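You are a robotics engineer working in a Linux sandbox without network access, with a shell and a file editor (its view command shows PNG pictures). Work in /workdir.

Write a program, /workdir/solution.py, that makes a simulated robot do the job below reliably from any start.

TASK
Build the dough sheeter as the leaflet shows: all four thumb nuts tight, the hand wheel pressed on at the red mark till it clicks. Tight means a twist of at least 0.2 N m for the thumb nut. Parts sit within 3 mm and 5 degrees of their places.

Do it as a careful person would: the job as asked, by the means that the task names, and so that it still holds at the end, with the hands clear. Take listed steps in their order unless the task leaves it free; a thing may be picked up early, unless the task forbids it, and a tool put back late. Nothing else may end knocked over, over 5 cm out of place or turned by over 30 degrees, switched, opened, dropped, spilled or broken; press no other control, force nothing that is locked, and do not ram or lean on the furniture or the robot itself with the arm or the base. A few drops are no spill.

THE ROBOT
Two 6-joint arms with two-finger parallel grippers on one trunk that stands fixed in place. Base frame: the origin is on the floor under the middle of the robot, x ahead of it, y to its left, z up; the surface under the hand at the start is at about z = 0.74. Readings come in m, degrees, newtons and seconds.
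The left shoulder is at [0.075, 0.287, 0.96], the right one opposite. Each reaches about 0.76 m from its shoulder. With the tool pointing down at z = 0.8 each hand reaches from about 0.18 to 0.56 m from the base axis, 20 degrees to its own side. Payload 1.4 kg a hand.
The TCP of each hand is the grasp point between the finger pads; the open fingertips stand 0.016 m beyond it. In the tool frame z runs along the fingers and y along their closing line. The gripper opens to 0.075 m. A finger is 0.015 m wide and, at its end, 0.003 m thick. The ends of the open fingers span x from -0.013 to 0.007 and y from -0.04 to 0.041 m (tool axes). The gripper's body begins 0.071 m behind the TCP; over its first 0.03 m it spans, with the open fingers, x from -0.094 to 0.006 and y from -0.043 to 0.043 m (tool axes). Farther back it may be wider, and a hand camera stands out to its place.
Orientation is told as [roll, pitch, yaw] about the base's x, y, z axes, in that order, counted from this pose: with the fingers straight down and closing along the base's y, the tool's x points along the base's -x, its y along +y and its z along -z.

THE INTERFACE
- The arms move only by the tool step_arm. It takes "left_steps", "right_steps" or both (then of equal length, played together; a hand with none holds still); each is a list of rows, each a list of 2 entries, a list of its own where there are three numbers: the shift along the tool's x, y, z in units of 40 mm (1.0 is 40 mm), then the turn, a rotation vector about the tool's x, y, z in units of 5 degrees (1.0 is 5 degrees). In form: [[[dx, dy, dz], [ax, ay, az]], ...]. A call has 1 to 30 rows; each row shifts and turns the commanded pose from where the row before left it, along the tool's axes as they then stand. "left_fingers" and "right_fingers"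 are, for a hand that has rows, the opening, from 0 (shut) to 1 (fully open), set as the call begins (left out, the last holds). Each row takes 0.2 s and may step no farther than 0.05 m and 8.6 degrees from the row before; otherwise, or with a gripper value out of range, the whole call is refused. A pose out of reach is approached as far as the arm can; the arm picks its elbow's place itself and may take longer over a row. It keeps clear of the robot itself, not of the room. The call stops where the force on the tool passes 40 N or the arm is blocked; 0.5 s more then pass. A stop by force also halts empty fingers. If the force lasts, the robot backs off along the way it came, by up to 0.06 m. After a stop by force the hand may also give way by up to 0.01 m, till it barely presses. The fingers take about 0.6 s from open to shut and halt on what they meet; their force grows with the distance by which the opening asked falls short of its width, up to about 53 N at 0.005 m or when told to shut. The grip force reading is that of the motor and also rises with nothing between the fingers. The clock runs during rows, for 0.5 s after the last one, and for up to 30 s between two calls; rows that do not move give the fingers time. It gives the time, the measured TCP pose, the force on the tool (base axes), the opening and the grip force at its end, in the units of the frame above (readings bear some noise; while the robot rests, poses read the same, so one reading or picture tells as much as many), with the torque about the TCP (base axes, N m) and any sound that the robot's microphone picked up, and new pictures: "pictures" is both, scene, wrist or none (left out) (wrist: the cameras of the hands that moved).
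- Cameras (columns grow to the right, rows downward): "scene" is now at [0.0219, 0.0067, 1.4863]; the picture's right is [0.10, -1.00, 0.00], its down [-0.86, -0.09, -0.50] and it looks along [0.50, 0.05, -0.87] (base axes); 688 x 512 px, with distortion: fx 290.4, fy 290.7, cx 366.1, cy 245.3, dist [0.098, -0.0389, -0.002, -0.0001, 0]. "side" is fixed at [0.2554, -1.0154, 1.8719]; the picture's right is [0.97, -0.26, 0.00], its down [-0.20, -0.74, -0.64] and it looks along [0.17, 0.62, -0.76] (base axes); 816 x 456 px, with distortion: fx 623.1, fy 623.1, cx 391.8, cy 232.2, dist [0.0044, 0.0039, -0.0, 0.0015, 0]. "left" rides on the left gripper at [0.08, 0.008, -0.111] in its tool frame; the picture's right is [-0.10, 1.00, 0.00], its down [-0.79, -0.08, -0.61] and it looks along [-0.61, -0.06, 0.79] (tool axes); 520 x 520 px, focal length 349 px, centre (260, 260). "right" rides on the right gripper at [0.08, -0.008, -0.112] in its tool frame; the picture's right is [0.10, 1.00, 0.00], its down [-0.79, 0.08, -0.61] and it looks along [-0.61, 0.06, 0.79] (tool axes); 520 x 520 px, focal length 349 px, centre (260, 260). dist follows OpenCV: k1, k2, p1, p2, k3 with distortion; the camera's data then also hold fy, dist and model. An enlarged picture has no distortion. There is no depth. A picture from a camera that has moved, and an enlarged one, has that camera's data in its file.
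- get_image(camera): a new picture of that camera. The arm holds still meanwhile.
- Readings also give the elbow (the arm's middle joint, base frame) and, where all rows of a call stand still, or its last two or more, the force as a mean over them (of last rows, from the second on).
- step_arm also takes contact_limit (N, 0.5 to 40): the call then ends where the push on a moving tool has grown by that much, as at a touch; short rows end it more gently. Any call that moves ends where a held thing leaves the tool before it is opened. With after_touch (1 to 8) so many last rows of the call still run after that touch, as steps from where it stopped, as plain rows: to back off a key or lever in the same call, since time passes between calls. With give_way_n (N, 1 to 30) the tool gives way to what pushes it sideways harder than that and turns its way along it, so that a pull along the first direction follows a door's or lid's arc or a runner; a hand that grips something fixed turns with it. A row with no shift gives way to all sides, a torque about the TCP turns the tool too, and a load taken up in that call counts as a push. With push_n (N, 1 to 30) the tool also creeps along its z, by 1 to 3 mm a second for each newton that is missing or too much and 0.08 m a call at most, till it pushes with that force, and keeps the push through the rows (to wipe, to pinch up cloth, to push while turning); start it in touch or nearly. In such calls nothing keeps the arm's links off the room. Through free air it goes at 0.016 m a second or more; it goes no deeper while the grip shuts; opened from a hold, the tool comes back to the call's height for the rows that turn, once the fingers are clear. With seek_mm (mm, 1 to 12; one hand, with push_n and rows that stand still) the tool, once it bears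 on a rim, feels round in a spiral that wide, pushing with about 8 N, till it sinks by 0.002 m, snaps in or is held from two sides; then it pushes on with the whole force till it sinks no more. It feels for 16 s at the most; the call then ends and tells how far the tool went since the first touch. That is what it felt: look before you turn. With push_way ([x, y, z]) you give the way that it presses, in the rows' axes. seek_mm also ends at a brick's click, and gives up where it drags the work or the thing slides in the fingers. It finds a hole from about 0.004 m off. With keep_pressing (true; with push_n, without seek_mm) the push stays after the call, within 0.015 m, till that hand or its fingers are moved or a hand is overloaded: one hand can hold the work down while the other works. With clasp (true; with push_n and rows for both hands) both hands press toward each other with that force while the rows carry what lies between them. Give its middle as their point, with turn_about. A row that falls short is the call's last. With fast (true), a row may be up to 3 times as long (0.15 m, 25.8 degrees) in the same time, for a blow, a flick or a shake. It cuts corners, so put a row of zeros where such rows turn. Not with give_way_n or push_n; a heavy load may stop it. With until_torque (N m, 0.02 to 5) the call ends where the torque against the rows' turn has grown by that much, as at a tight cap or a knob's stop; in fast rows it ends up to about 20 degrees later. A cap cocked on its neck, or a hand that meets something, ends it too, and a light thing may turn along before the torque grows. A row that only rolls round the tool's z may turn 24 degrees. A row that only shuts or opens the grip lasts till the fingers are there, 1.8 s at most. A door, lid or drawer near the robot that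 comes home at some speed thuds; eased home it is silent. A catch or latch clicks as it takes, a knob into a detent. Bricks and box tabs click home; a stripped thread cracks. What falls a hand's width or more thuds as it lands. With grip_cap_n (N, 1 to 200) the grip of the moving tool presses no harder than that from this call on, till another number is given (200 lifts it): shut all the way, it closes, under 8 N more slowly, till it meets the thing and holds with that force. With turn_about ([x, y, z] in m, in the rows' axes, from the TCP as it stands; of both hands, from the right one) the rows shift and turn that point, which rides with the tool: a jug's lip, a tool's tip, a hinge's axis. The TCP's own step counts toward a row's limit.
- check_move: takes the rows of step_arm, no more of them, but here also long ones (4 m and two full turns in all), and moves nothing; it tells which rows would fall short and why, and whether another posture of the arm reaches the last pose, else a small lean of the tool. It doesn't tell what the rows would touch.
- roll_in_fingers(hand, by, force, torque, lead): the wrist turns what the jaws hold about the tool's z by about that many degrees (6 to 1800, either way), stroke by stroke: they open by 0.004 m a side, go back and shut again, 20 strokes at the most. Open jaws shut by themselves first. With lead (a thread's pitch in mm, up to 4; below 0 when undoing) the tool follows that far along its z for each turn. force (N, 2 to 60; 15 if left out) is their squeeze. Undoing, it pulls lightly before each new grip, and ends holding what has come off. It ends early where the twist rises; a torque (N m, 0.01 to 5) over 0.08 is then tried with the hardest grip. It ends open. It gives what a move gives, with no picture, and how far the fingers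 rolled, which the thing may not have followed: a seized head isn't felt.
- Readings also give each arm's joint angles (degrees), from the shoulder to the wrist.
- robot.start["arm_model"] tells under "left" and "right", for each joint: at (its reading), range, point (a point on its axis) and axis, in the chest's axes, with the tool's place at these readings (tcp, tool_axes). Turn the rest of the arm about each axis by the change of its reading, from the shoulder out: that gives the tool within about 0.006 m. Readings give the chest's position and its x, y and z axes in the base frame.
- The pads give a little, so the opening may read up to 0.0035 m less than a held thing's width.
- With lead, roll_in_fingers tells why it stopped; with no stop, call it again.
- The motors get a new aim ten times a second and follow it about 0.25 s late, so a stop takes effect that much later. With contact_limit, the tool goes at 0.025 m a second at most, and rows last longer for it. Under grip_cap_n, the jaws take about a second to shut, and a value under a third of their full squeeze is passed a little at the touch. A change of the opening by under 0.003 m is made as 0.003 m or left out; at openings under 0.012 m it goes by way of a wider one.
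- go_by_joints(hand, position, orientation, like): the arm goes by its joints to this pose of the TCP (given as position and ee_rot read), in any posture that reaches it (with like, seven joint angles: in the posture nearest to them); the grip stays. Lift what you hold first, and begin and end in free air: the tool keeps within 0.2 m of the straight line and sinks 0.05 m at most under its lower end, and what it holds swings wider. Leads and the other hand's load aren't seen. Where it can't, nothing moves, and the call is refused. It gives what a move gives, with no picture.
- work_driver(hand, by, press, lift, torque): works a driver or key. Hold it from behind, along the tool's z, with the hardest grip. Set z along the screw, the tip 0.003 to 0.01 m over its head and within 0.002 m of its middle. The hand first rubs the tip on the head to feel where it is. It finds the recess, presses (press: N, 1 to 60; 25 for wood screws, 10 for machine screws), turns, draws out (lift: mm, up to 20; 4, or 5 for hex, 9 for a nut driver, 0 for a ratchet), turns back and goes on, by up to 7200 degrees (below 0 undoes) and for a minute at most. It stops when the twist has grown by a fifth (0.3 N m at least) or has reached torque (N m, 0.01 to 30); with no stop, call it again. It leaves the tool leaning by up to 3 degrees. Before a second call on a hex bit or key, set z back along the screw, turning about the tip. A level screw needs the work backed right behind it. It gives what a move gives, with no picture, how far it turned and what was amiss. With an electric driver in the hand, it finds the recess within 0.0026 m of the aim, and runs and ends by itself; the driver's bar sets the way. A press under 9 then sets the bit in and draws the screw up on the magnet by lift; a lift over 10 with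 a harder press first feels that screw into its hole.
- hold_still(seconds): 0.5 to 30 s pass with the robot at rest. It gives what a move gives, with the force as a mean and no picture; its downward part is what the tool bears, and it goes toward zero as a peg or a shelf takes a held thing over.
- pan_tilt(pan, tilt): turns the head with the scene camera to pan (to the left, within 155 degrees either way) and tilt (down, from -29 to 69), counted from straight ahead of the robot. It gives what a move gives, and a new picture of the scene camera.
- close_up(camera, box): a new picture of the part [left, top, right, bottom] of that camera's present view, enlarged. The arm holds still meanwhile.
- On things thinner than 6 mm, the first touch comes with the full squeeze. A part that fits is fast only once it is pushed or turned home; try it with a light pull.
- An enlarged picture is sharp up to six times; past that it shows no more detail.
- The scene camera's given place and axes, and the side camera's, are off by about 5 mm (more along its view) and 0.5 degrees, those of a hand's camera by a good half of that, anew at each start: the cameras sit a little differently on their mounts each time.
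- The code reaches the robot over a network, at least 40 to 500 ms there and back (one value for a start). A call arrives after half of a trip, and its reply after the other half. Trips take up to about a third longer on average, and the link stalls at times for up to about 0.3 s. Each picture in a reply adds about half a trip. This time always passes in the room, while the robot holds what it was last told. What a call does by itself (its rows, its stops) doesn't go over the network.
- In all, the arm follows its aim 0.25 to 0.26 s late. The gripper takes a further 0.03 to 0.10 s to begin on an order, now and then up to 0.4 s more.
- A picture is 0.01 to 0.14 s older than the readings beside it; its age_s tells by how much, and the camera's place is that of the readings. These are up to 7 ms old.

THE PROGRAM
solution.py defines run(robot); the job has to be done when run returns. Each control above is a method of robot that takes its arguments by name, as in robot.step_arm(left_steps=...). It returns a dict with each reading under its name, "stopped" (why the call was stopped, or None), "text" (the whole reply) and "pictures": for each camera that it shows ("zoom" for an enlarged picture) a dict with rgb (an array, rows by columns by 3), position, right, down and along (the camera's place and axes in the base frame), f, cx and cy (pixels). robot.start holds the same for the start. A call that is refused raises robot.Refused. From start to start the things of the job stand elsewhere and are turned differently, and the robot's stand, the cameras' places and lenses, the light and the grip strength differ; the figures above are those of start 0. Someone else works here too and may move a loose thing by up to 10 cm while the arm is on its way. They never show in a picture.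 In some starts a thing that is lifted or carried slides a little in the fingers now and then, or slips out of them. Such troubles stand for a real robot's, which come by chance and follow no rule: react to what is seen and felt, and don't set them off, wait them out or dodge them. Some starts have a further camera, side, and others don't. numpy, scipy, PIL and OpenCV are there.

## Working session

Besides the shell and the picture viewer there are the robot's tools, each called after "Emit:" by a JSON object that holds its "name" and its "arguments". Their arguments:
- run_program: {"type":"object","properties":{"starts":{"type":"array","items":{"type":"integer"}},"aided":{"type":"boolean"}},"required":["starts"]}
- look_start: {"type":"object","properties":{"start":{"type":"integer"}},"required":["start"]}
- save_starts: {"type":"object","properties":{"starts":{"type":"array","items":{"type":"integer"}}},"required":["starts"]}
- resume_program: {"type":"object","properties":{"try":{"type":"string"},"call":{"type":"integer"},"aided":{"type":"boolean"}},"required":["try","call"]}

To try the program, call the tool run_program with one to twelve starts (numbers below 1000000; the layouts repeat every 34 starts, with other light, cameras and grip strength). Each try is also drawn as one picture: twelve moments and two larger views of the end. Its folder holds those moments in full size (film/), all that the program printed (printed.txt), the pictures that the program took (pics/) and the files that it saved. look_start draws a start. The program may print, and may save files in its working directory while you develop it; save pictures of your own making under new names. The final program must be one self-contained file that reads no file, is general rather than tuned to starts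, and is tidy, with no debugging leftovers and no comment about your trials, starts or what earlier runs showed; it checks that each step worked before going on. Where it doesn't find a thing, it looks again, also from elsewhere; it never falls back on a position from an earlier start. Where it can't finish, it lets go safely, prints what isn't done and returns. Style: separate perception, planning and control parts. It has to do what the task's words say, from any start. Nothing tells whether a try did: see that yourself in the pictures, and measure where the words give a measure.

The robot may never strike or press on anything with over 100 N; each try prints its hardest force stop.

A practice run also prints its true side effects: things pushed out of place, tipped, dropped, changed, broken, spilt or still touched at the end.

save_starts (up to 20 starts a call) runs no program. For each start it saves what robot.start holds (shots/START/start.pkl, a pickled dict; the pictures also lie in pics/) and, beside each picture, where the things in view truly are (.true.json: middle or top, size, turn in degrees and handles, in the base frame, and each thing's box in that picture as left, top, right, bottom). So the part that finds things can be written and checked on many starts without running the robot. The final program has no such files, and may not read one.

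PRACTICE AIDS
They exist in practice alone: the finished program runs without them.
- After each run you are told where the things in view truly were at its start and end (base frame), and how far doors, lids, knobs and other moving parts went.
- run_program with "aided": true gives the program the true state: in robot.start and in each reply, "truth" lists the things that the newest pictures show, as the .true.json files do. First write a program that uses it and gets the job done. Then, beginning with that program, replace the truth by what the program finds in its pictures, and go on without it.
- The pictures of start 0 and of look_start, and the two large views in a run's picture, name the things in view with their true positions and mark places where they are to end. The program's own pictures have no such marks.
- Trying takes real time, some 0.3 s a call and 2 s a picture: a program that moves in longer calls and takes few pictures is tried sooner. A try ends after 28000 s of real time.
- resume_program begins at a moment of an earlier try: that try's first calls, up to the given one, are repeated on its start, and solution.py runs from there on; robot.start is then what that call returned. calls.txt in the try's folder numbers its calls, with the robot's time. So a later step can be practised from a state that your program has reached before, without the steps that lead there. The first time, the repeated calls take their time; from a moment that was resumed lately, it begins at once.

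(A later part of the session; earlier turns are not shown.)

```bash
cd /workdir; cat src/j_steps.py
```

```text
# ======================================================================================
# The job
# ======================================================================================

SEATED_TORQUE, LEAST_TORQUE, TIGHT_TORQUE, TIGHTENING_STEP = 0.13, 0.25, 0.4, 5 * DEG
SHAFT_END = 19 * MM
MOST_MOVES, MOST_SETBACKS, MOST_PULLS, EASY_PULL = 30, 8, 12, 4
PECK, PECK_GAP = 10 * MM, 3.5 * MM
PECK_SPOTS = [[(0, 0)] + [(1.8 * MM, a) for a in (0, 180, 60, 240, 120, 300)],
              [(3.3 * MM, a) for a in (0, 180, 30, 210, 150, 330, 60, 240, 120, 300, 90, 270)],
              [(1.6 * MM, a) for a in (30, 210, 150, 330, 90, 270)]]


class Job(Workshop):
    """The steps of the leaflet, and what is done when one of them goes wrong."""

    def peck_around(self, arm, way, spots):
        """From where the held part has met something, tries the tool at spots across way; tells if it went in."""
        met = arm.pose
        arm.settle(shifted(met, -PECK_GAP * way), 0.8 * MM, 2)
        beyond = PECK - (met - arm.pose)[:3, 3] @ way
        for k, spot in enumerate(spots):
            aside = spot - arm.pose[:3, 3]
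            arm.nudge([-PECK / 2 * way * (k > 0)] * 2 + [aside - (aside @ way) * way] + [PECK / 3 * way] * 3)
            if (arm.pose - met)[:3, 3] @ way > max(0.45 * beyond, 2.3 * MM):
                return True
        arm.nudge([-PECK / 2 * way] * 2)
        return False

    def work_in(self, arm, goal, way, meets, stop):
        """Brings the held part along way till it is short of goal by stop; its counterpart begins short of goal by meets.

        Gives the goal, put right across way by where the part has gone in.
        """
        def miss():
            return (arm.pose @ arm.grip - goal)[:3, 3]

        for spots in PECK_SPOTS:
            self.align(arm, shifted(goal, -(meets + 4 * MM) * way))
            arm.glide(shifted(goal, -stop * way) @ inverse(arm.grip), 0.15, contact_limit=15)
            view = self.look(arm, touching=True)
            short, enough, slope = -miss() @ way, (meets + stop) / 2, (arm.pose @ arm.grip - goal)[2, 0]
            if arm.part.kind in ROLLERS and abs(slope) > 1.7 * DEG:  # the higher end has met a block
                goal, enough = goal @ frame((-1.5 * MM * np.sign(slope), 0, 0)), 0
            elif short > enough:
                ray = unit((arm.pose @ arm.grip - view.pose)[:3, 3])
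                deeper = np.clip(short - meets + 0.5 * MM, -2 * MM, 2 * MM) / max(ray @ way, 0.6)
                middle, across = arm.pose[:3, 3] - miss() - deeper * ray, unit(ray - (ray @ way) * way)
                if not self.peck_around(arm, way, [middle + radius * rot_of(angle * DEG * way) @ across for radius, angle in spots]):
                    continue
                self.look(arm, touching=True)
                enough = max(enough, min(short, meets + MM) - 3 * MM)
            if -miss() @ way <= enough:
                return shifted(goal, miss() - (miss() @ way) * way)
            arm.glide(shifted(arm.pose, -PECK * way))
        raise Setback('the part does not go in')

    def lower_onto(self, arm, seat, leg):
        """Lowers the held part onto its studs or pins, or into its notches."""
        top = {'board': PIN_TOP, 'plain': 68, 'drive': 112}.get(seat.kind, STUD_TOP)
        meets = self.world.base.at[2] + top * MM - leg.goal[2, 3] + STUD_X * MM * abs(leg.goal[2, 1]) * (seat.kind == 'guard')
        self.travel(arm, arm.model.joints_for(shifted(leg.goal, seat.entry) @ inverse(arm.grip))[0])
        if seat.entry[2] > meets + 0.02:
            self.look(arm)
            arm.glide(shifted(leg.goal, (meets + 8 * MM) * UP) @ inverse(arm.grip))
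        first, *deeper = [h for h in (meets - 11 * MM, meets - 45 * MM) if h > leg.drop + 4 * MM] + [leg.drop]
        self.slide_down(arm, seat, self.work_in(arm, leg.goal, -UP, meets, first), deeper)

    def slide_down(self, arm, seat, goal, heights):
        """Takes a part that is on its way in down to these heights above goal, lets it go and sees that it is seated."""
        part = arm.part
        for height in heights:
            for _ in range(3):
                stopped = arm.glide(shifted(goal, height * UP) @ inverse(arm.grip), 0.15, contact_limit=15)
                self.look(arm, touching=True)
                if not stopped and (arm.pose @ arm.grip - goal)[2, 3] < height + 5 * MM:
                    break
        self.let_go(arm, min(self.world.base.pose @ seat.poses, key=lambda pose: gap_between(pose, goal)[1]), 'mounted')
        self.lift(arm)
        if self.look(arm, part if part.kind in ROLLERS else None).shares.get(part, 0) < FOUND_SHARE:
            self.check_seated(part)
        if seated_pose(self.world.base, seat, part) is None:
            part.state = 'lost'
            raise Setback('the part is off its seat')

    def ease(self, part, seat, goal):
        """Grips a part that has jammed on its studs and sets it level; one that no hand gets at is left to the nuts."""
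        leg = self.planner(part).easing_leg(goal)
        if leg is None:
            part.pose, part.state = goal, 'mounted'
            return
        part.failures.append(leg)
        arm = self.use(leg.hand)
        if self.take(arm, part, leg):
            self.slide_down(arm, seat, shifted(goal, (part.pose - goal)[:3, 3] * (1, 1, 0)), [leg.drop + MM, leg.drop - MM])

    def check_seated(self, part):
        """Has the head take a look at a part that was let go over its seat."""
        for arm in self.arms.values():
            self.park(arm)
        view = self.head_view(part.at, 0.21)
        if place_camera(view, self.world.standing(), (), HeadEye.DOUBT, part) and view.shares.get(part, 1) < FOUND_SHARE:
            part.state = 'lost'
            raise Setback('the part is not in its seat')

    def tighten(self, arm, nut, angle):
        """With the hardest grip, turns a nut on by small steps, by that angle at most; gives the twist that it took."""
        arm.set_opening(0)
        if arm.opening < NUT_PINCH - 3 * MM:
            raise Setback('the fingers miss the nut')
        torques = [0.0]
        while len(torques) * TIGHTENING_STEP < angle and np.mean(torques[-2:]) < TIGHT_TORQUE:
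            if len(torques) > 3 and max(torques) < SEATED_TORQUE:
                break
            arm.turn_about(nut.at, -TIGHTENING_STEP)
            torques.append(arm.reads('torque')[2])
        arm.set_opening(NUT_OPENING)
        return np.convolve(torques, (0.5, 0.5)).max()

    def screw_down(self, nut, seat):
        """Runs a nut that sits on its stud down with a light grip, stroke by stroke, and tightens it."""
        top = (self.world.base.pose @ seat.poses[0])[:3, 3]
        stroke = plan_stroke(self.planner(nut), top, self.busy)
        if stroke is None:
            raise Setback('no hand can turn the nut')
        arm = self.use(stroke.hand)

        def arc(first, last, shift=np.zeros(3), step=20 * DEG):
            angles = span(first, last, step)
            return np.array([frame(nut.at + shift * k / (len(angles) - 1), rot_z(-a)) @ stroke.start for k, a in enumerate(angles)])

        def start():
            return frame(nut.at) @ stroke.start

        def come_down():
            self.look(arm)
            arm.glide(start(), 0.2)
            self.look(arm)
            arm.settle(start(), 0.7 * MM, 2)

        self.hover(arm, arc(0, stroke.angle)[-1], (0.025, 0.015), NUT_OPENING)
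        self.look(arm)
        self.hover(arm, start(), (0.025, 0.015))
        come_down()
        descent, run, twists = THREAD_PITCH * stroke.angle / (2 * np.pi), top[2] - nut.at[2], []
        seated = run > 0.85 * THREAD_LENGTH
        while run < 1.6 * THREAD_LENGTH:
            if seated and run > 0.7 * THREAD_LENGTH:
                arm.settle(start(), 0.7 * MM, 2)
                twists.append(self.tighten(arm, nut, min(stroke.angle, 50 * DEG)))
                if twists[-1] > 0.85 * TIGHT_TORQUE or sum(twist > LEAST_TORQUE for twist in twists) > 1:
                    nut.pose = frame(top - THREAD_LENGTH * UP, nut.pose[:3, :3])
                    self.lift(arm)
                    return self.look(arm)
                arm.settle(start(), 0.7 * MM, 3)
                if twists[-1] > LEAST_TORQUE:
                    continue
            drift, sink = (arm.pose - start())[:3, 3], np.clip(THREAD_LENGTH - run, 0, descent) * UP
            stopped = arm.twirl(arc(0, stroke.angle, -sink), NUT_PINCH)
            if stopped or arm.reads('grasp_force') < 5:
                raise Setback(stopped or 'the fingers miss the nut')
            nut.pose, run = shifted(nut.pose, -sink), run + descent
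            seated = arm.reads('torque')[2] > SEATED_TORQUE or run > 1.1 * THREAD_LENGTH
            arm.twirl(arc(stroke.angle, 0, -0.4 * drift, stroke.step), NUT_OPENING)
            if gap_between(arm.pose, start())[0] > 5.5 * MM:
                arm.glide(shifted(start(), 0.02 * UP))
                come_down()
        raise Setback('the nut does not get tight')

    def press_on(self, arm, seat, leg):
        """Slides the held wheel onto the shaft and presses till it clicks."""
        entry = self.world.base.pose[:3, :3] @ seat.entry
        way = -unit(entry)
        self.travel(arm, arm.model.joints_for(shifted(leg.goal, entry) @ inverse(arm.grip))[0])
        goal = self.work_in(arm, leg.goal, way, SHAFT_END, 7 * MM)
        self.link.heard = ''
        for _ in range(3):
            arm.glide(goal @ inverse(arm.grip), 0.1)
            pushes = 0
            while pushes < 20 and not self.link.heard:
                pushes += 1
                if arm.nudge([2 * MM * way, 0 * way]):
                    pushes = 0
                    break
            if pushes:
                arm.nudge([-2 * MM * way] * pushes)
            if self.link.heard:
                break
        else:
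            raise Setback('the wheel does not click')
        self.look(arm, touching=True)
        arm.settle(goal @ inverse(arm.grip), 0.7 * MM, 2)
        self.let_go(arm, leg.goal, 'mounted', FINGER_GAP)
        arm.glide(shifted(arm.pose, -0.035 * way))
        self.look(arm)

    def carry_out(self, part, leg, seat):
        """Takes a part and brings it where the leg ends."""
        arm = self.use(leg.hand)
        try:
            if not self.take(arm, part, leg):
                return
            self.pick_up(arm)
            if not leg.final:
                self.put_down(arm, leg.goal)
            elif seat.kind == 'wheel':
                self.press_on(arm, seat, arm.leg)
            else:
                self.lower_onto(arm, seat, arm.leg)
        except Setback:
            if part.state != 'lost':
                part.failures.append(leg)
            raise

    def free(self, part, seat):
        """Draws a part to where a hand can take it, or first moves away a loose part that is in its way."""
        planner = self.planner(part)
        pull, at_hand = plan_pull(planner), any(np.isfinite(planner.picks(hand, part.pose)[0]).any() for hand in SIDE)
        if at_hand or pull is None or pull.cost > EASY_PULL:
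            move = plan_clearing(self.world, self.models, part, seat, -np.inf if at_hand else pull.cost if pull else np.inf)
            if move:
                return self.carry_out(*move, None)
        if pull is None or part.pulls >= MOST_PULLS:
            raise Setback('no hand gets at the part')
        part.pulls += 1
        self.drag(part, pull)

    def advance(self, seat):
        """Brings a part one leg nearer to its seat; one that has fallen goes first."""
        parts = self.world.of_kind(seat.kind, 'loose')
        parts = [part for part in parts if part.askew] or parts
        if not parts:
            raise Setback('the part is not to be seen')
        for part in parts:
            goal = pose_below(self.world.base, seat, part)
            if goal is not None:
                return self.ease(part, seat, goal)
        legs = [(part, leg) for part in parts for leg in [self.planner(part).next_leg(seat)] if leg]
        if legs:
            self.carry_out(*min(legs, key=lambda pair: pair[1].cost), seat)
        elif any(np.isfinite(self.planner(parts[0]).mounts(hand, seat)[0]).any() for hand in SIDE):
            self.free(min(parts, key=lambda part: min(np.linalg.norm(part.at - arm_root(hand)) for hand in SIDE)), seat)
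        else:
            raise Setback('no hand gets at the seat')

    def withdraw(self):
        """Puts back what a hand still holds and takes the hands clear."""
        for arm in self.arms.values():
            if arm.part:
                self.lay_aside(arm)
            elif not self.is_parked(arm):
                if arm.opening > 3 * MM and arm.reads('grasp_force') > 10:
                    arm.set_opening(arm.opening + FINGER_GAP)
                self.lift(arm)
            self.park(arm)

    def complete(self, seat):
        """Does one step of the leaflet, with fresh looks and new tries where it goes wrong; tells if it is done."""
        before, setbacks, upset = self.world.assembly(), 0, False
        for _ in range(MOST_MOVES):
            try:
                if upset:
                    self.withdraw()
                    self.survey(seat if len(self.world.assembly()) == len(before) else None)
                    upset = False
                placed = [part for part in self.world.assembly() if part not in before]
                if not placed:
                    self.advance(seat)
                    continue
                if seat.kind == 'nut':
                    self.screw_down(placed[0], seat)
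                return True
            except TROUBLES as setback:
                print(f'{seat.name}: {setback}')
                setbacks, upset = setbacks + 1, True
                if setbacks > MOST_SETBACKS:
                    break
        return False

    def prepare(self):
        """Finds the base and all parts; what the head does not find is looked for with the hands."""
        self.clear_view()
        self.survey()
        if self.world.unseen():
            self.survey()
        if not self.world.of_kind('base'):
            raise Setback('the base is not to be seen')
        for kind, count in self.world.unseen().items():
            for _ in range(count):
                self.world.add(kind, self.world.base.pose).state = 'lost'
        if self.world.lost():
            self.survey()

    def finish(self):
        """Leaves the hands empty and clear."""
        for _ in range(3):
            try:
                return self.withdraw()
            except TROUBLES as setback:
                print(f'taking the hands clear: {setback}')


def run(robot):
    job, steps = Job(robot), leaflet_steps()
    undone = list(steps)
    try:
        job.prepare()
        for seat in steps:
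            if job.complete(seat):
                undone = [other for other in undone if other is not seat]
            elif seat.kind != 'nut':
                break
    except TROUBLES as setback:
        print(setback)
    job.finish()
    print('Not done: ' + ', '.join(seat.name for seat in undone) if undone else 'The sheeter is built.')
```

```bash
cd /workdir; cat src/g_plan.py | head -330
```

```text
# ======================================================================================
# Planning: free space, grasps, and the way of a part to its seat
# ======================================================================================

class Terrain:
    """Height maps of what stands on the table, one for each of several margins."""

    CELL = 2 * MM
    CORNER, CELLS = np.array([-0.1, -0.9]), np.array([560, 930])
    MARGINS = np.array([0, 2, 4, 6, 10, 16]) * MM
    MARGIN_COSTS = np.array([4, 1.6, 0.7, 0.3, 0.1, 0])

    def __init__(self, parts):
        top = np.zeros(self.CELLS.prod(), np.float32)
        for part in parts:
            points = carry(part.pose, part.shape.skin)
            np.maximum.at(top, self.cells(points), points[:, 2].astype(np.float32))
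        top, maps = top.reshape(self.CELLS), []
        for k in range(int(round(self.MARGINS[-1] / self.CELL)) + 1):
            if np.isclose(self.MARGINS, k * self.CELL).any():
                maps.append(top.ravel() + np.float32(k * self.CELL))
            top = cv2.dilate(top, cv2.getStructuringElement(cv2.MORPH_CROSS if k % 2 else cv2.MORPH_RECT, (3, 3)))
        self.maps = np.array(maps)

    def cells(self, points):
        cell = np.clip(((points[..., :2] - self.CORNER) / self.CELL).astype(np.int32), 0, self.CELLS - 1)
        return cell[..., 0] * self.CELLS[1] + cell[..., 1]

    def lifts(self, points):
        """How far each set of points has to rise to keep each of the margins."""
        cells, heights = self.cells(points), points[..., 2].astype(np.float32)
        return np.stack([(top[cells] - heights).max(-1) for top in self.maps], -1)

    def hand_lifts(self, model, q, opening, load=None, sag=0.0):
        """The same for an arm at sets of joint angles, with its wrist lower by sag; only fingers and load may near the table."""
        chain, hand = model.chain(q), hand_points(model.hand, int(round(opening / MM)))
        local = hand if load is None else np.vstack([hand, load])
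        points = local @ chain.tool[:, :3, :3].transpose(0, 2, 1) + chain.tool[:, None, :3, 3]
        elbow, knuckle, centre = (chain.pivots[:, k] for k in (2, 3, 4))
        links = np.stack([centre, (centre + knuckle) / 2] + [knuckle + k * (elbow - knuckle) for k in np.linspace(0, 0.7, 6)], 1)
        links = (links[:, :, None] + (LINK_RADIUS - self.MARGINS[-1]) * BALL[BALL[:, 2] < 0] - sag * UP).reshape(len(q), -1, 3)
        under = np.maximum(self.maps[-1][self.cells(links)], TABLE_Z + self.MARGINS[-1])
        heights = points[:, :len(hand), 2] - TABLE_Z
        bulk = np.maximum((under - links[..., 2]).max(1), 2 * MM - heights[:, hand[:, 2] < -0.04].min(1))
        least = np.maximum(bulk[:, None] + self.MARGINS, -heights.min(1)[:, None])
        points[..., 2] -= sag * np.clip(local[:, 2] / WRIST_TO_TCP[2], 0, 1)
        return np.maximum(self.lifts(points), least)


def joint_path(waypoints, step):
    pieces = [np.linspace(a, b, max(1, int(np.ceil(np.abs(b - a).max() / step))), endpoint=False)
              for a, b in zip(waypoints, waypoints[1:])]
    return np.vstack(pieces + [waypoints[-1]])


def low_way(model, terrain, start, end, opening, load):
    """The joint angles along which a load gets nearest to end without rising, so that it cannot fall far."""
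    tool = model.chain(joint_path([start, end], 1.5 * DEG)).tool
    heights = (load @ tool[:, 2, :3].T + tool[:, 2, 3]).min(0)
    if heights[-1] < heights[0] + 0.02:
        return [start]
    tool[:, 2, 3] -= heights - heights[0]
    q, room = model.joints_for(tool)
    blocked = (terrain.hand_lifts(model, q, opening, load)[:, -2] > 0) | (room < 0.1) | (np.linspace(0, 1, len(q)) > 0.8)
    return [start, *q[1:max(np.argmax(blocked) - 2, 0)]]


def plan_route(model, terrain, start, end, opening, load=None):
    """Joint waypoints from start to end; the arm swings up about its shoulder as far as it takes to stay clear."""
    def raised(q, angle):
        return np.clip(q + angle * DEG * np.array([0, -1, 0, 1, 0, 0]), JOINT_LOW + 3 * DEG, JOINT_HIGH - 3 * DEG) if angle else q

    def margins(q):
        level = (terrain.hand_lifts(model, q, opening, load) <= 0).sum(1)
        return np.r_[-MM, Terrain.MARGINS][level]

    ends = np.array([start, end])
    at_ends, places = margins(ends), model.chain(ends).tool[:, :3, 3]
    best = np.inf, None
    for a, b in sorted(itertools.product((0, 3, 6, 10, 15, 22, 32), repeat=2), key=lambda pair: sum(pair) + max(pair)):
        waypoints = [start, raised(start, a), raised(end, b), end]
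        q = joint_path(waypoints, 1.5 * DEG)
        tool = model.chain(q).tool
        away = np.linalg.norm(tool[:, None, :3, 3] - places, axis=2)
        wanted = np.minimum((at_ends + np.maximum(away - 0.015, 0) * 0.15).min(1), 10 * MM)
        kept = margins(q)
        short = (wanted - 1.9 * MM - kept).max() if (kept >= 0)[away.min(1) > 0.01].all() else np.inf
        if load is not None:
            heights = (load @ tool[:, 2, :3].T + tool[:, 2, 3]).min(0) - TABLE_Z
            short = max(short, (np.minimum(min(heights[0], heights[-1]) - MM, 12 * MM) - heights).max())
        if short <= 0:
            return waypoints
        best = min(best, (short, waypoints), key=lambda result: result[0])
    return best[1]


# A grasp: the tool's pose in the part's frame, the width between the pads, a cost, and whether it is firm enough to mount by.
Grasp = collections.namedtuple('Grasp', 'pose width cost firm')
FINGER_GAP, RELEASE_GAP = 14 * MM, 7 * MM
TILTS, STEEP_TILTS = (-20, -10, 0, 10, 18, 25, 31, 36, 41), (-45, -30, -10, 10, 25, 36, 41, 45)
PAD = np.array([(x, 0, z) for z in range(-20, 17) for x in range(int(np.interp(z, (-20, 1, 16), (-34, -17, -4))), 9)]) * MM


def pinch(x, y, low, high, yaw, tilt):
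    """The tool's pose with its lowest point at height low, and the middle of the pads' part below high over x, y (mm)."""
    rot = tool_turned(yaw * DEG, tilt * DEG)
    pad = PAD @ rot.T
    lowest = pad[:, 2].min()
    middle = pad[pad[:, 2] - lowest <= (high - low) * MM].mean(0)
    return frame((x * MM - middle[0], y * MM - middle[1], low * MM - lowest), rot)


@functools.lru_cache(None)
def grasps_of(kind):
    found = []

    def add(places, low, high, width, yaws=(0, 180), tilts=TILTS, firm=True, lean=0):
        for (x, y, cost), yaw, tilt in itertools.product(places, yaws, tilts):
            pose = frame(rot=rot_x(lean * DEG)) @ pinch(x, y, low, high, yaw, tilt)
            hand = hand_points('left', round(min(width + FINGER_GAP / MM, FULL_OPENING / MM)))
            if SHAPES[kind].distance(carry(pose, hand[hand[:, 2] < 0])).min() > 3 * MM:
                found.append(Grasp(pose, width * MM, cost + 0.4 * (tilt / 30) ** 2 + 0.6 * (lean / 30) ** 2, firm))

    if kind == 'block':
        add([(-16, 0, 0), (16, 0, 0), (-27, 0, 0.8), (27, 0, 0.8)], 20, 36, 24)
        add([(-24, 0, 1.5), (24, 0, 1.5)], 25, 36, 32.2, (-90, 90), STEEP_TILTS, firm=False)
    elif kind in ('spacer', 'clamp'):
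        add([(0, 0, 0), (-13, 0, 0.6), (13, 0, 0.6)], *((1.3, 8) if kind == 'spacer' else (3.5, 16)), 24)
    elif kind == 'board':
        add([(0, 0, 0), (-12, 0, 0.4), (12, 0, 0.4)], 1.3, 8, 58)
        for end in (-81, 81):
            add([(end, 0, 1), (end, -14, 1.5), (end, 14, 1.5)], 9.3, 18, 7.8, (-90, 90), STEEP_TILTS, firm=False)
    elif kind == 'guard':
        add([(0, 0, 0), (-15, 0, 0.6), (15, 0, 0.6)], 8, 27, 15.8)
    elif kind in ROLLERS:
        for lean in (-20, -10, 0, 10, 20):
            add([(0, 0, 0), (-12, 0, 0.6), (12, 0, 0.6)], -9, 5, 40, tilts=(-15, 0, 12, 22, 30), lean=lean)
    elif kind == 'nut':
        add([(0, 0, 0)], 3.5, 14, 26.2, (0,))
    elif kind == 'wheel':
        add([(0, 0, 0)], 12.5, 25, 27, range(0, 360, 15), (-30, -20, -10, 0, 10, 20, 30, 38))
    return found


# Where the pads can bear on a part that lies askew: the closing axis, the width, and the middles' x, y and z (mm).
GRIP_SITES = {'block': [(1, 24, (-28, -17, 17, 28), (0,), (9, 18, 27)), (0, 32.2, (-24, 24), (-5, 0, 5), (30,)), (2, 36, (-17, 17), (-6, 6), (18,))],
              'spacer': [(1, 24, (-32, -15, 0, 15, 32), (0,), (1.5, 6.5)), (2, 8, (-35, -15, 0, 15, 35), (-6, 6), (4,))],
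              'clamp': [(1, 24, (-32, -15, 0, 15, 32), (0,), (5, 11)), (2, 16, (-35, -15, 0, 15, 35), (-6, 6), (8,))],
              'board': [(1, 58, (-40, 0, 40), (0,), (1.5, 6.5)), (0, 7.8, (-81, 81), (-20, 0, 20), (13.5,)), (2, 8, (0,), (-22, 22), (4,))],
              'guard': [(1, 15.8, (-25, 0, 25), (0,), (14, 21)), (2, 3.8, (-60, 0, 60), (-35, 35), (2,))],
              'nut': [(1, 26.2, (0,), (0,), (6, 9, 12))],
              'plain': [(1, 40, (-60, -30, 30, 60), (0,), (-3,))], 'drive': [(1, 40, (-60, -30, 30, 60), (0,), (-3,))],
              'wheel': [(0, 11.5, (-44.2,), (0,), (1.5, 5))]}
PAD_MIDDLE = np.array([2, 0, 11]) * MM


@functools.lru_cache(None)
def all_round_grasps(kind):
    """Grasps from all sides, for turning a part over or freeing it."""
    found, shape, copies = [], SHAPES[kind], SPOKES if kind == 'wheel' else [np.eye(4)]
    for axis, width, *places in GRIP_SITES[kind]:
        hand = hand_points('left', round(min(width + FINGER_GAP / MM, FULL_OPENING / MM)))
        hand = hand[hand[:, 2] > -0.06]
        for place, sign, angle in itertools.product(itertools.product(*places), (-1, 1), range(0, 360, 6)):
            rot = turn_between(np.eye(3)[1], np.eye(3)[axis]) @ rot_y(angle * DEG) @ rot_z((sign - 1) * 90 * DEG)
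            poses = copies @ frame(np.array(place) * MM, rot) @ frame(-PAD_MIDDLE)
            if min((shape.distance(carry(pose, hand)) - 1.5 * MM * (hand[:, 2] < 0)).min() for pose in poses) > 1.5 * MM:
                found += [Grasp(pose, width * MM, 1 + np.linalg.norm(np.array(place) * MM - shape.middle) / 0.06, False) for pose in poses]
    return found


def way_out(poses):
    """The most upward direction in which open fingers at these poses slide off what lies between them."""
    return unit(UP - poses[..., 2:3, 1] * poses[..., :3, 1])


# A seat: the poses on the base that a part may end in, the way (base axes) to where it waits before it goes in,
# how far above the seat it may be let go, to slide down the studs, and by which angles it may lean then.
Seat = collections.namedtuple('Seat', 'name kind poses entry drop leans')
THREAD_LENGTH, THREAD_PITCH = 8 * MM, 1.25 * MM
ON_STUDS = ('block', 'spacer', 'clamp', 'guard')
BEARING_EDGE = {'board': 13 * MM, 'guard': 40 * MM}


def seat(name, kind, at, yaw, alike, entry, drop=0, leans=(0,)):
    pose = frame(np.array(at) * MM, rot_z(yaw * DEG))
    return Seat(name, kind, np.array([pose @ other for other in alike]), np.array(entry) * MM, drop * MM, np.array(leans))


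def seated_pose(base, seat, part):
    """The pose of the seat that a part has, if it is in that seat."""
    pairs = itertools.product(base.pose @ seat.poses, part.pose @ ALIKE[part.kind])
    return next((a for a, b in pairs if np.abs(a - b)[:3, 3].max() < 3.5 * MM and np.abs(a - b)[:3, :3].max() < 0.1), None)


def pose_below(base, seat, part):
    """The pose of the seat that a part can slide into, if it has jammed on the studs above it."""
    for pose in base.pose @ seat.poses if seat.kind in ON_STUDS else ():
        miss = part.pose - pose
        if np.abs(miss[:2, 3]).max() < 6 * MM and np.abs(miss[:3, :3]).max() < 0.25 and -3 * MM < miss[2, 3] < seat.entry[2] - 12 * MM:
            return pose
    return None


def leaflet_steps():
    """The seats in the leaflet's order; the red mark lies on the base's -y side."""
    either = spins(2, (0, 180))
    rolled = spins(0, range(-40, 41, 10))

    def on_studs(name, kind, height, drop):
        return [seat(f'{name} {where}', kind, (0, side * STUD_Y, height), 0, either, (0, 0, STUD_TOP + 9 - height), drop)
                for side, where in ((1, 'away from the red mark'), (-1, 'at the red mark'))]

    upright = [frame(rot=rot_x(90 * DEG)) @ spin for spin in spins(2, range(-90, 270, 15))]
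    return [*on_studs('lower bearing block', 'block', 12, 40),
            seat('plain roller', 'plain', (0, 0, 40), -90, [a @ b for a in either for b in rolled], (0, 0, 106)),
            *[seat(f'{where} dough board', 'board', (side * POST_X, 0, POST_TOP), 90, either, (0, 0, 24), 2, range(-24, 25, 3))
              for side, where in ((1, 'far'), (-1, 'near'))],
            *on_studs('gap spacer', 'spacer', 48, 32), *on_studs('upper bearing block', 'block', 56, 8),
            seat('drive roller', 'drive', (0, 0, 84), -90, rolled, (0, 0, 62)),
            *on_studs('clamp bar', 'clamp', 92, 14),
            seat('roller guard', 'guard', (0, 0, 108), 90, either, (0, 0, 30), 0, range(-12, 13, 2)),
            *[seat(f'thumb nut {k + 1}', 'nut', (a * STUD_X, b * STUD_Y, 120), 0, spins(2, range(0, 360, 15)), (0, 0, 18), 2)
              for k, (a, b) in enumerate(((1, 1), (-1, -1), (1, -1), (-1, 1)))],
            seat('hand wheel', 'wheel', (0, -130, 84), 0, upright, (0, -32, 0))]


# One leg of a part's way: a hand takes it by a grasp and brings it to goal, its seat or else a spot on the table.
Leg = collections.namedtuple('Leg', 'cost hand grasp lying goal drop final')
LIFT, ROOM, SAFE_INLAND = 35 * MM, 0.12, 0.13


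class Planner:
    """Chooses hands and grasps for bringing one part to its seat, straight or by way of a free spot on the table."""

    def __init__(self, world, models, part, without=(), grasps=None):
        self.world, self.models, self.part = world, models, part
        self.terrain = Terrain([other for other in world.standing(but=part) if other not in without])
        self.grasps = grasps or grasps_of(part.kind) + (all_round_grasps(part.kind) if part.state == 'loose' and part.askew else [])
        self.poses = np.array([grasp.pose for grasp in self.grasps])
        self.widths = np.array([grasp.width for grasp in self.grasps])
        self.costs = np.array([grasp.cost for grasp in self.grasps])

    def reach_costs(self, hand, poses, *shifts, least=ROOM, sway=0.0):
        """What it costs to reach the poses, also shifted; sway is the cost of an arm that is stretched all the way."""
        joints, rooms = zip(*(self.models[hand].joints_for(poses + frame(shift) - np.eye(4)) for shift in ((0, 0, 0),) + shifts))
        room = np.minimum(np.minimum.reduce(rooms), 1)
        costs = 2 * (1 - room) ** 3 + 0.25 * (1 / np.maximum(room, ROOM) - 1) + sway * unsteadiness(joints[0])
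        return np.where(room > least, costs, np.inf)

    def crowd_costs(self, hand, poses, openings, drop=0.0, sag=0.0):
        """What it costs to have the hand so near to other things, and how far above the poses it had best stop."""
        costs, drops = np.full(len(poses), np.inf), np.zeros(len(poses))
        q = self.models[hand].joints_for(poses)[0]
        openings = np.minimum(openings, FULL_OPENING)
        for opening in np.unique(openings):
            for rows in np.array_split(np.flatnonzero(openings == opening), len(poses) // 200 + 1):
                if len(rows):
                    lifts = np.maximum(self.terrain.hand_lifts(self.models[hand], q[rows], opening, sag=sag), 0)
                    each = np.where(lifts <= drop, Terrain.MARGIN_COSTS + lifts / 0.02, np.inf)
                    costs[rows], drops[rows] = each.min(1), lifts[np.arange(len(rows)), each.argmin(1)]
        return costs, drops

    def picks(self, hand, lying):
        """For each grasp, the cost of taking the part where it lies so, and the part's pose that this goes by."""
        alike = lying @ spins(2, range(0, 360, 15) if self.part.kind == 'nut' else [0])
        poses = alike[:, None] @ self.poses
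        slope = np.abs(poses[..., 2, 1])
        costs = np.where(slope < 0.65, self.reach_costs(hand, poses, LIFT * UP, sway=1), np.inf)
        k, g = np.nonzero(np.isfinite(costs))
        costs[k, g] += self.crowd_costs(hand, poses[k, g], self.widths[g] + FINGER_GAP)[0]
        k, g = np.nonzero(np.isfinite(costs) & (slope > 0.1))
        above = frames(poses[k, g, :3, 3] + 0.025 * way_out(poses[k, g]), poses[k, g, :3, :3])
        costs[k, g] += self.crowd_costs(hand, above, self.widths[g] + FINGER_GAP)[0] + slope[k, g]
        return costs.min(0) + self.costs + self.grudges(hand), alike[costs.argmin(0)]

    def grudges(self, hand):
        """Extra costs for grasps like those that have failed on this part."""
        costs = np.zeros(len(self.poses))
        for failed in self.part.failures:
            if failed.hand == hand:
                costs += 0.5 + 2.5 * (np.abs(self.poses - failed.grasp.pose)[:, :3, :3].max((1, 2)) < 0.15)
        return costs

    def mounts(self, hand, seat):
        """For each grasp, the cost of mounting the part by it, the pose that it gets, and the height to let it go at."""
        rises = np.tan(np.abs(seat.leans) * DEG) * BEARING_EDGE.get(seat.kind, 0)
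        leaning = frames(np.outer(rises, UP), turns_about(0, seat.leans * DEG))
        goals = (self.world.base.pose @ seat.poses[:, None] @ leaning).reshape(-1, 4, 4)
        poses = goals[:, None] @ self.poses
        costs, drops = self.reach_costs(hand, poses, self.world.base.pose[:3, :3] @ seat.entry, sway=3), np.zeros(poses.shape[:2])
        costs += np.tile(0.1 * np.abs(seat.leans) + 0.004 * seat.leans ** 2, len(seat.poses))[:, None]
        costs[:, [not grasp.firm for grasp in self.grasps]] = np.inf
        k, g = np.nonzero(np.isfinite(costs))
        crowd, drops[k, g] = self.crowd_costs(hand, poses[k, g], self.widths[g] + RELEASE_GAP, seat.drop)
        costs[k, g] += crowd
        best = costs.argmin(0)
        return costs.min(0), goals[best], drops[best, np.arange(len(best))]

    def free_spots(self):
        """Poses on the table at which the part would lie clear of other things, and what each costs for its nearness to
        them and to the table's edge."""
        shape, terrain = self.part.shape, self.terrain
        places = np.array(list(itertools.product(np.arange(0.2, 0.66, 0.015), np.arange(-0.5, 0.82, 0.015), [TABLE_Z])))
        places = places[(self.world.inland(places) > 0.02) & (terrain.maps[-1][terrain.cells(places)] < TABLE_Z)]
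        spots = all_of(frames(places, np.eye(3)), spins(2, np.arange(0, 360, 22.5)))
        rim = thinned(shape.sparse_skin[shape.sparse_skin[:, 2] < shape.low[2] + 4 * MM], 150)
        corners = np.array(list(itertools.product(*zip(shape.low, shape.high))))
        rim, corners = (np.einsum('nij,kj->nki', spots[:, :3, :3], points) + spots[:, None, :3, 3] for points in (rim, corners))
        near = (terrain.maps[3:, terrain.cells(rim)] > TABLE_Z).any(2)
        costs = 0.8 * near.sum(0) + 12 * np.maximum(SAFE_INLAND - self.world.inland(spots[:, :3, 3]), 0)
        free = ~near[0] & (self.world.inland(corners).min(1) > 3 * MM)
        return spots[free], costs[free]

    def tips(self, rot):
        """By which angles the part may be tipped when it is let go, and yet fall on the face that rot gives."""
        angles = (11,) if rot[2, 2] < 1 else (11, 22, 40, 50, 58, 65) if self.part.kind in ('wheel', 'board') else (11, 22)
        return 0, *angles, *(-angle for angle in angles)

    def lays(self, rot, tips=(0,)):
        """For each grasp, the cost and the pose with which the part can be laid on the table on the face that rot gives.

        It may be let go tipped by one of the angles tips.
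        """
        kind = self.part.kind
        tipped = [(abs(tip), grounded(kind, turns_about(axis, tip * DEG) @ rot)) for tip in tips for axis in range(1 + bool(tip))]
        alike = SPOKES if kind == 'wheel' and rot[2, 2] == 1 else ALIKE[kind][::max(len(ALIKE[kind]) // 4, 1)]
        poses = all_of(np.array([pose for _, pose in tipped]), alike)
```

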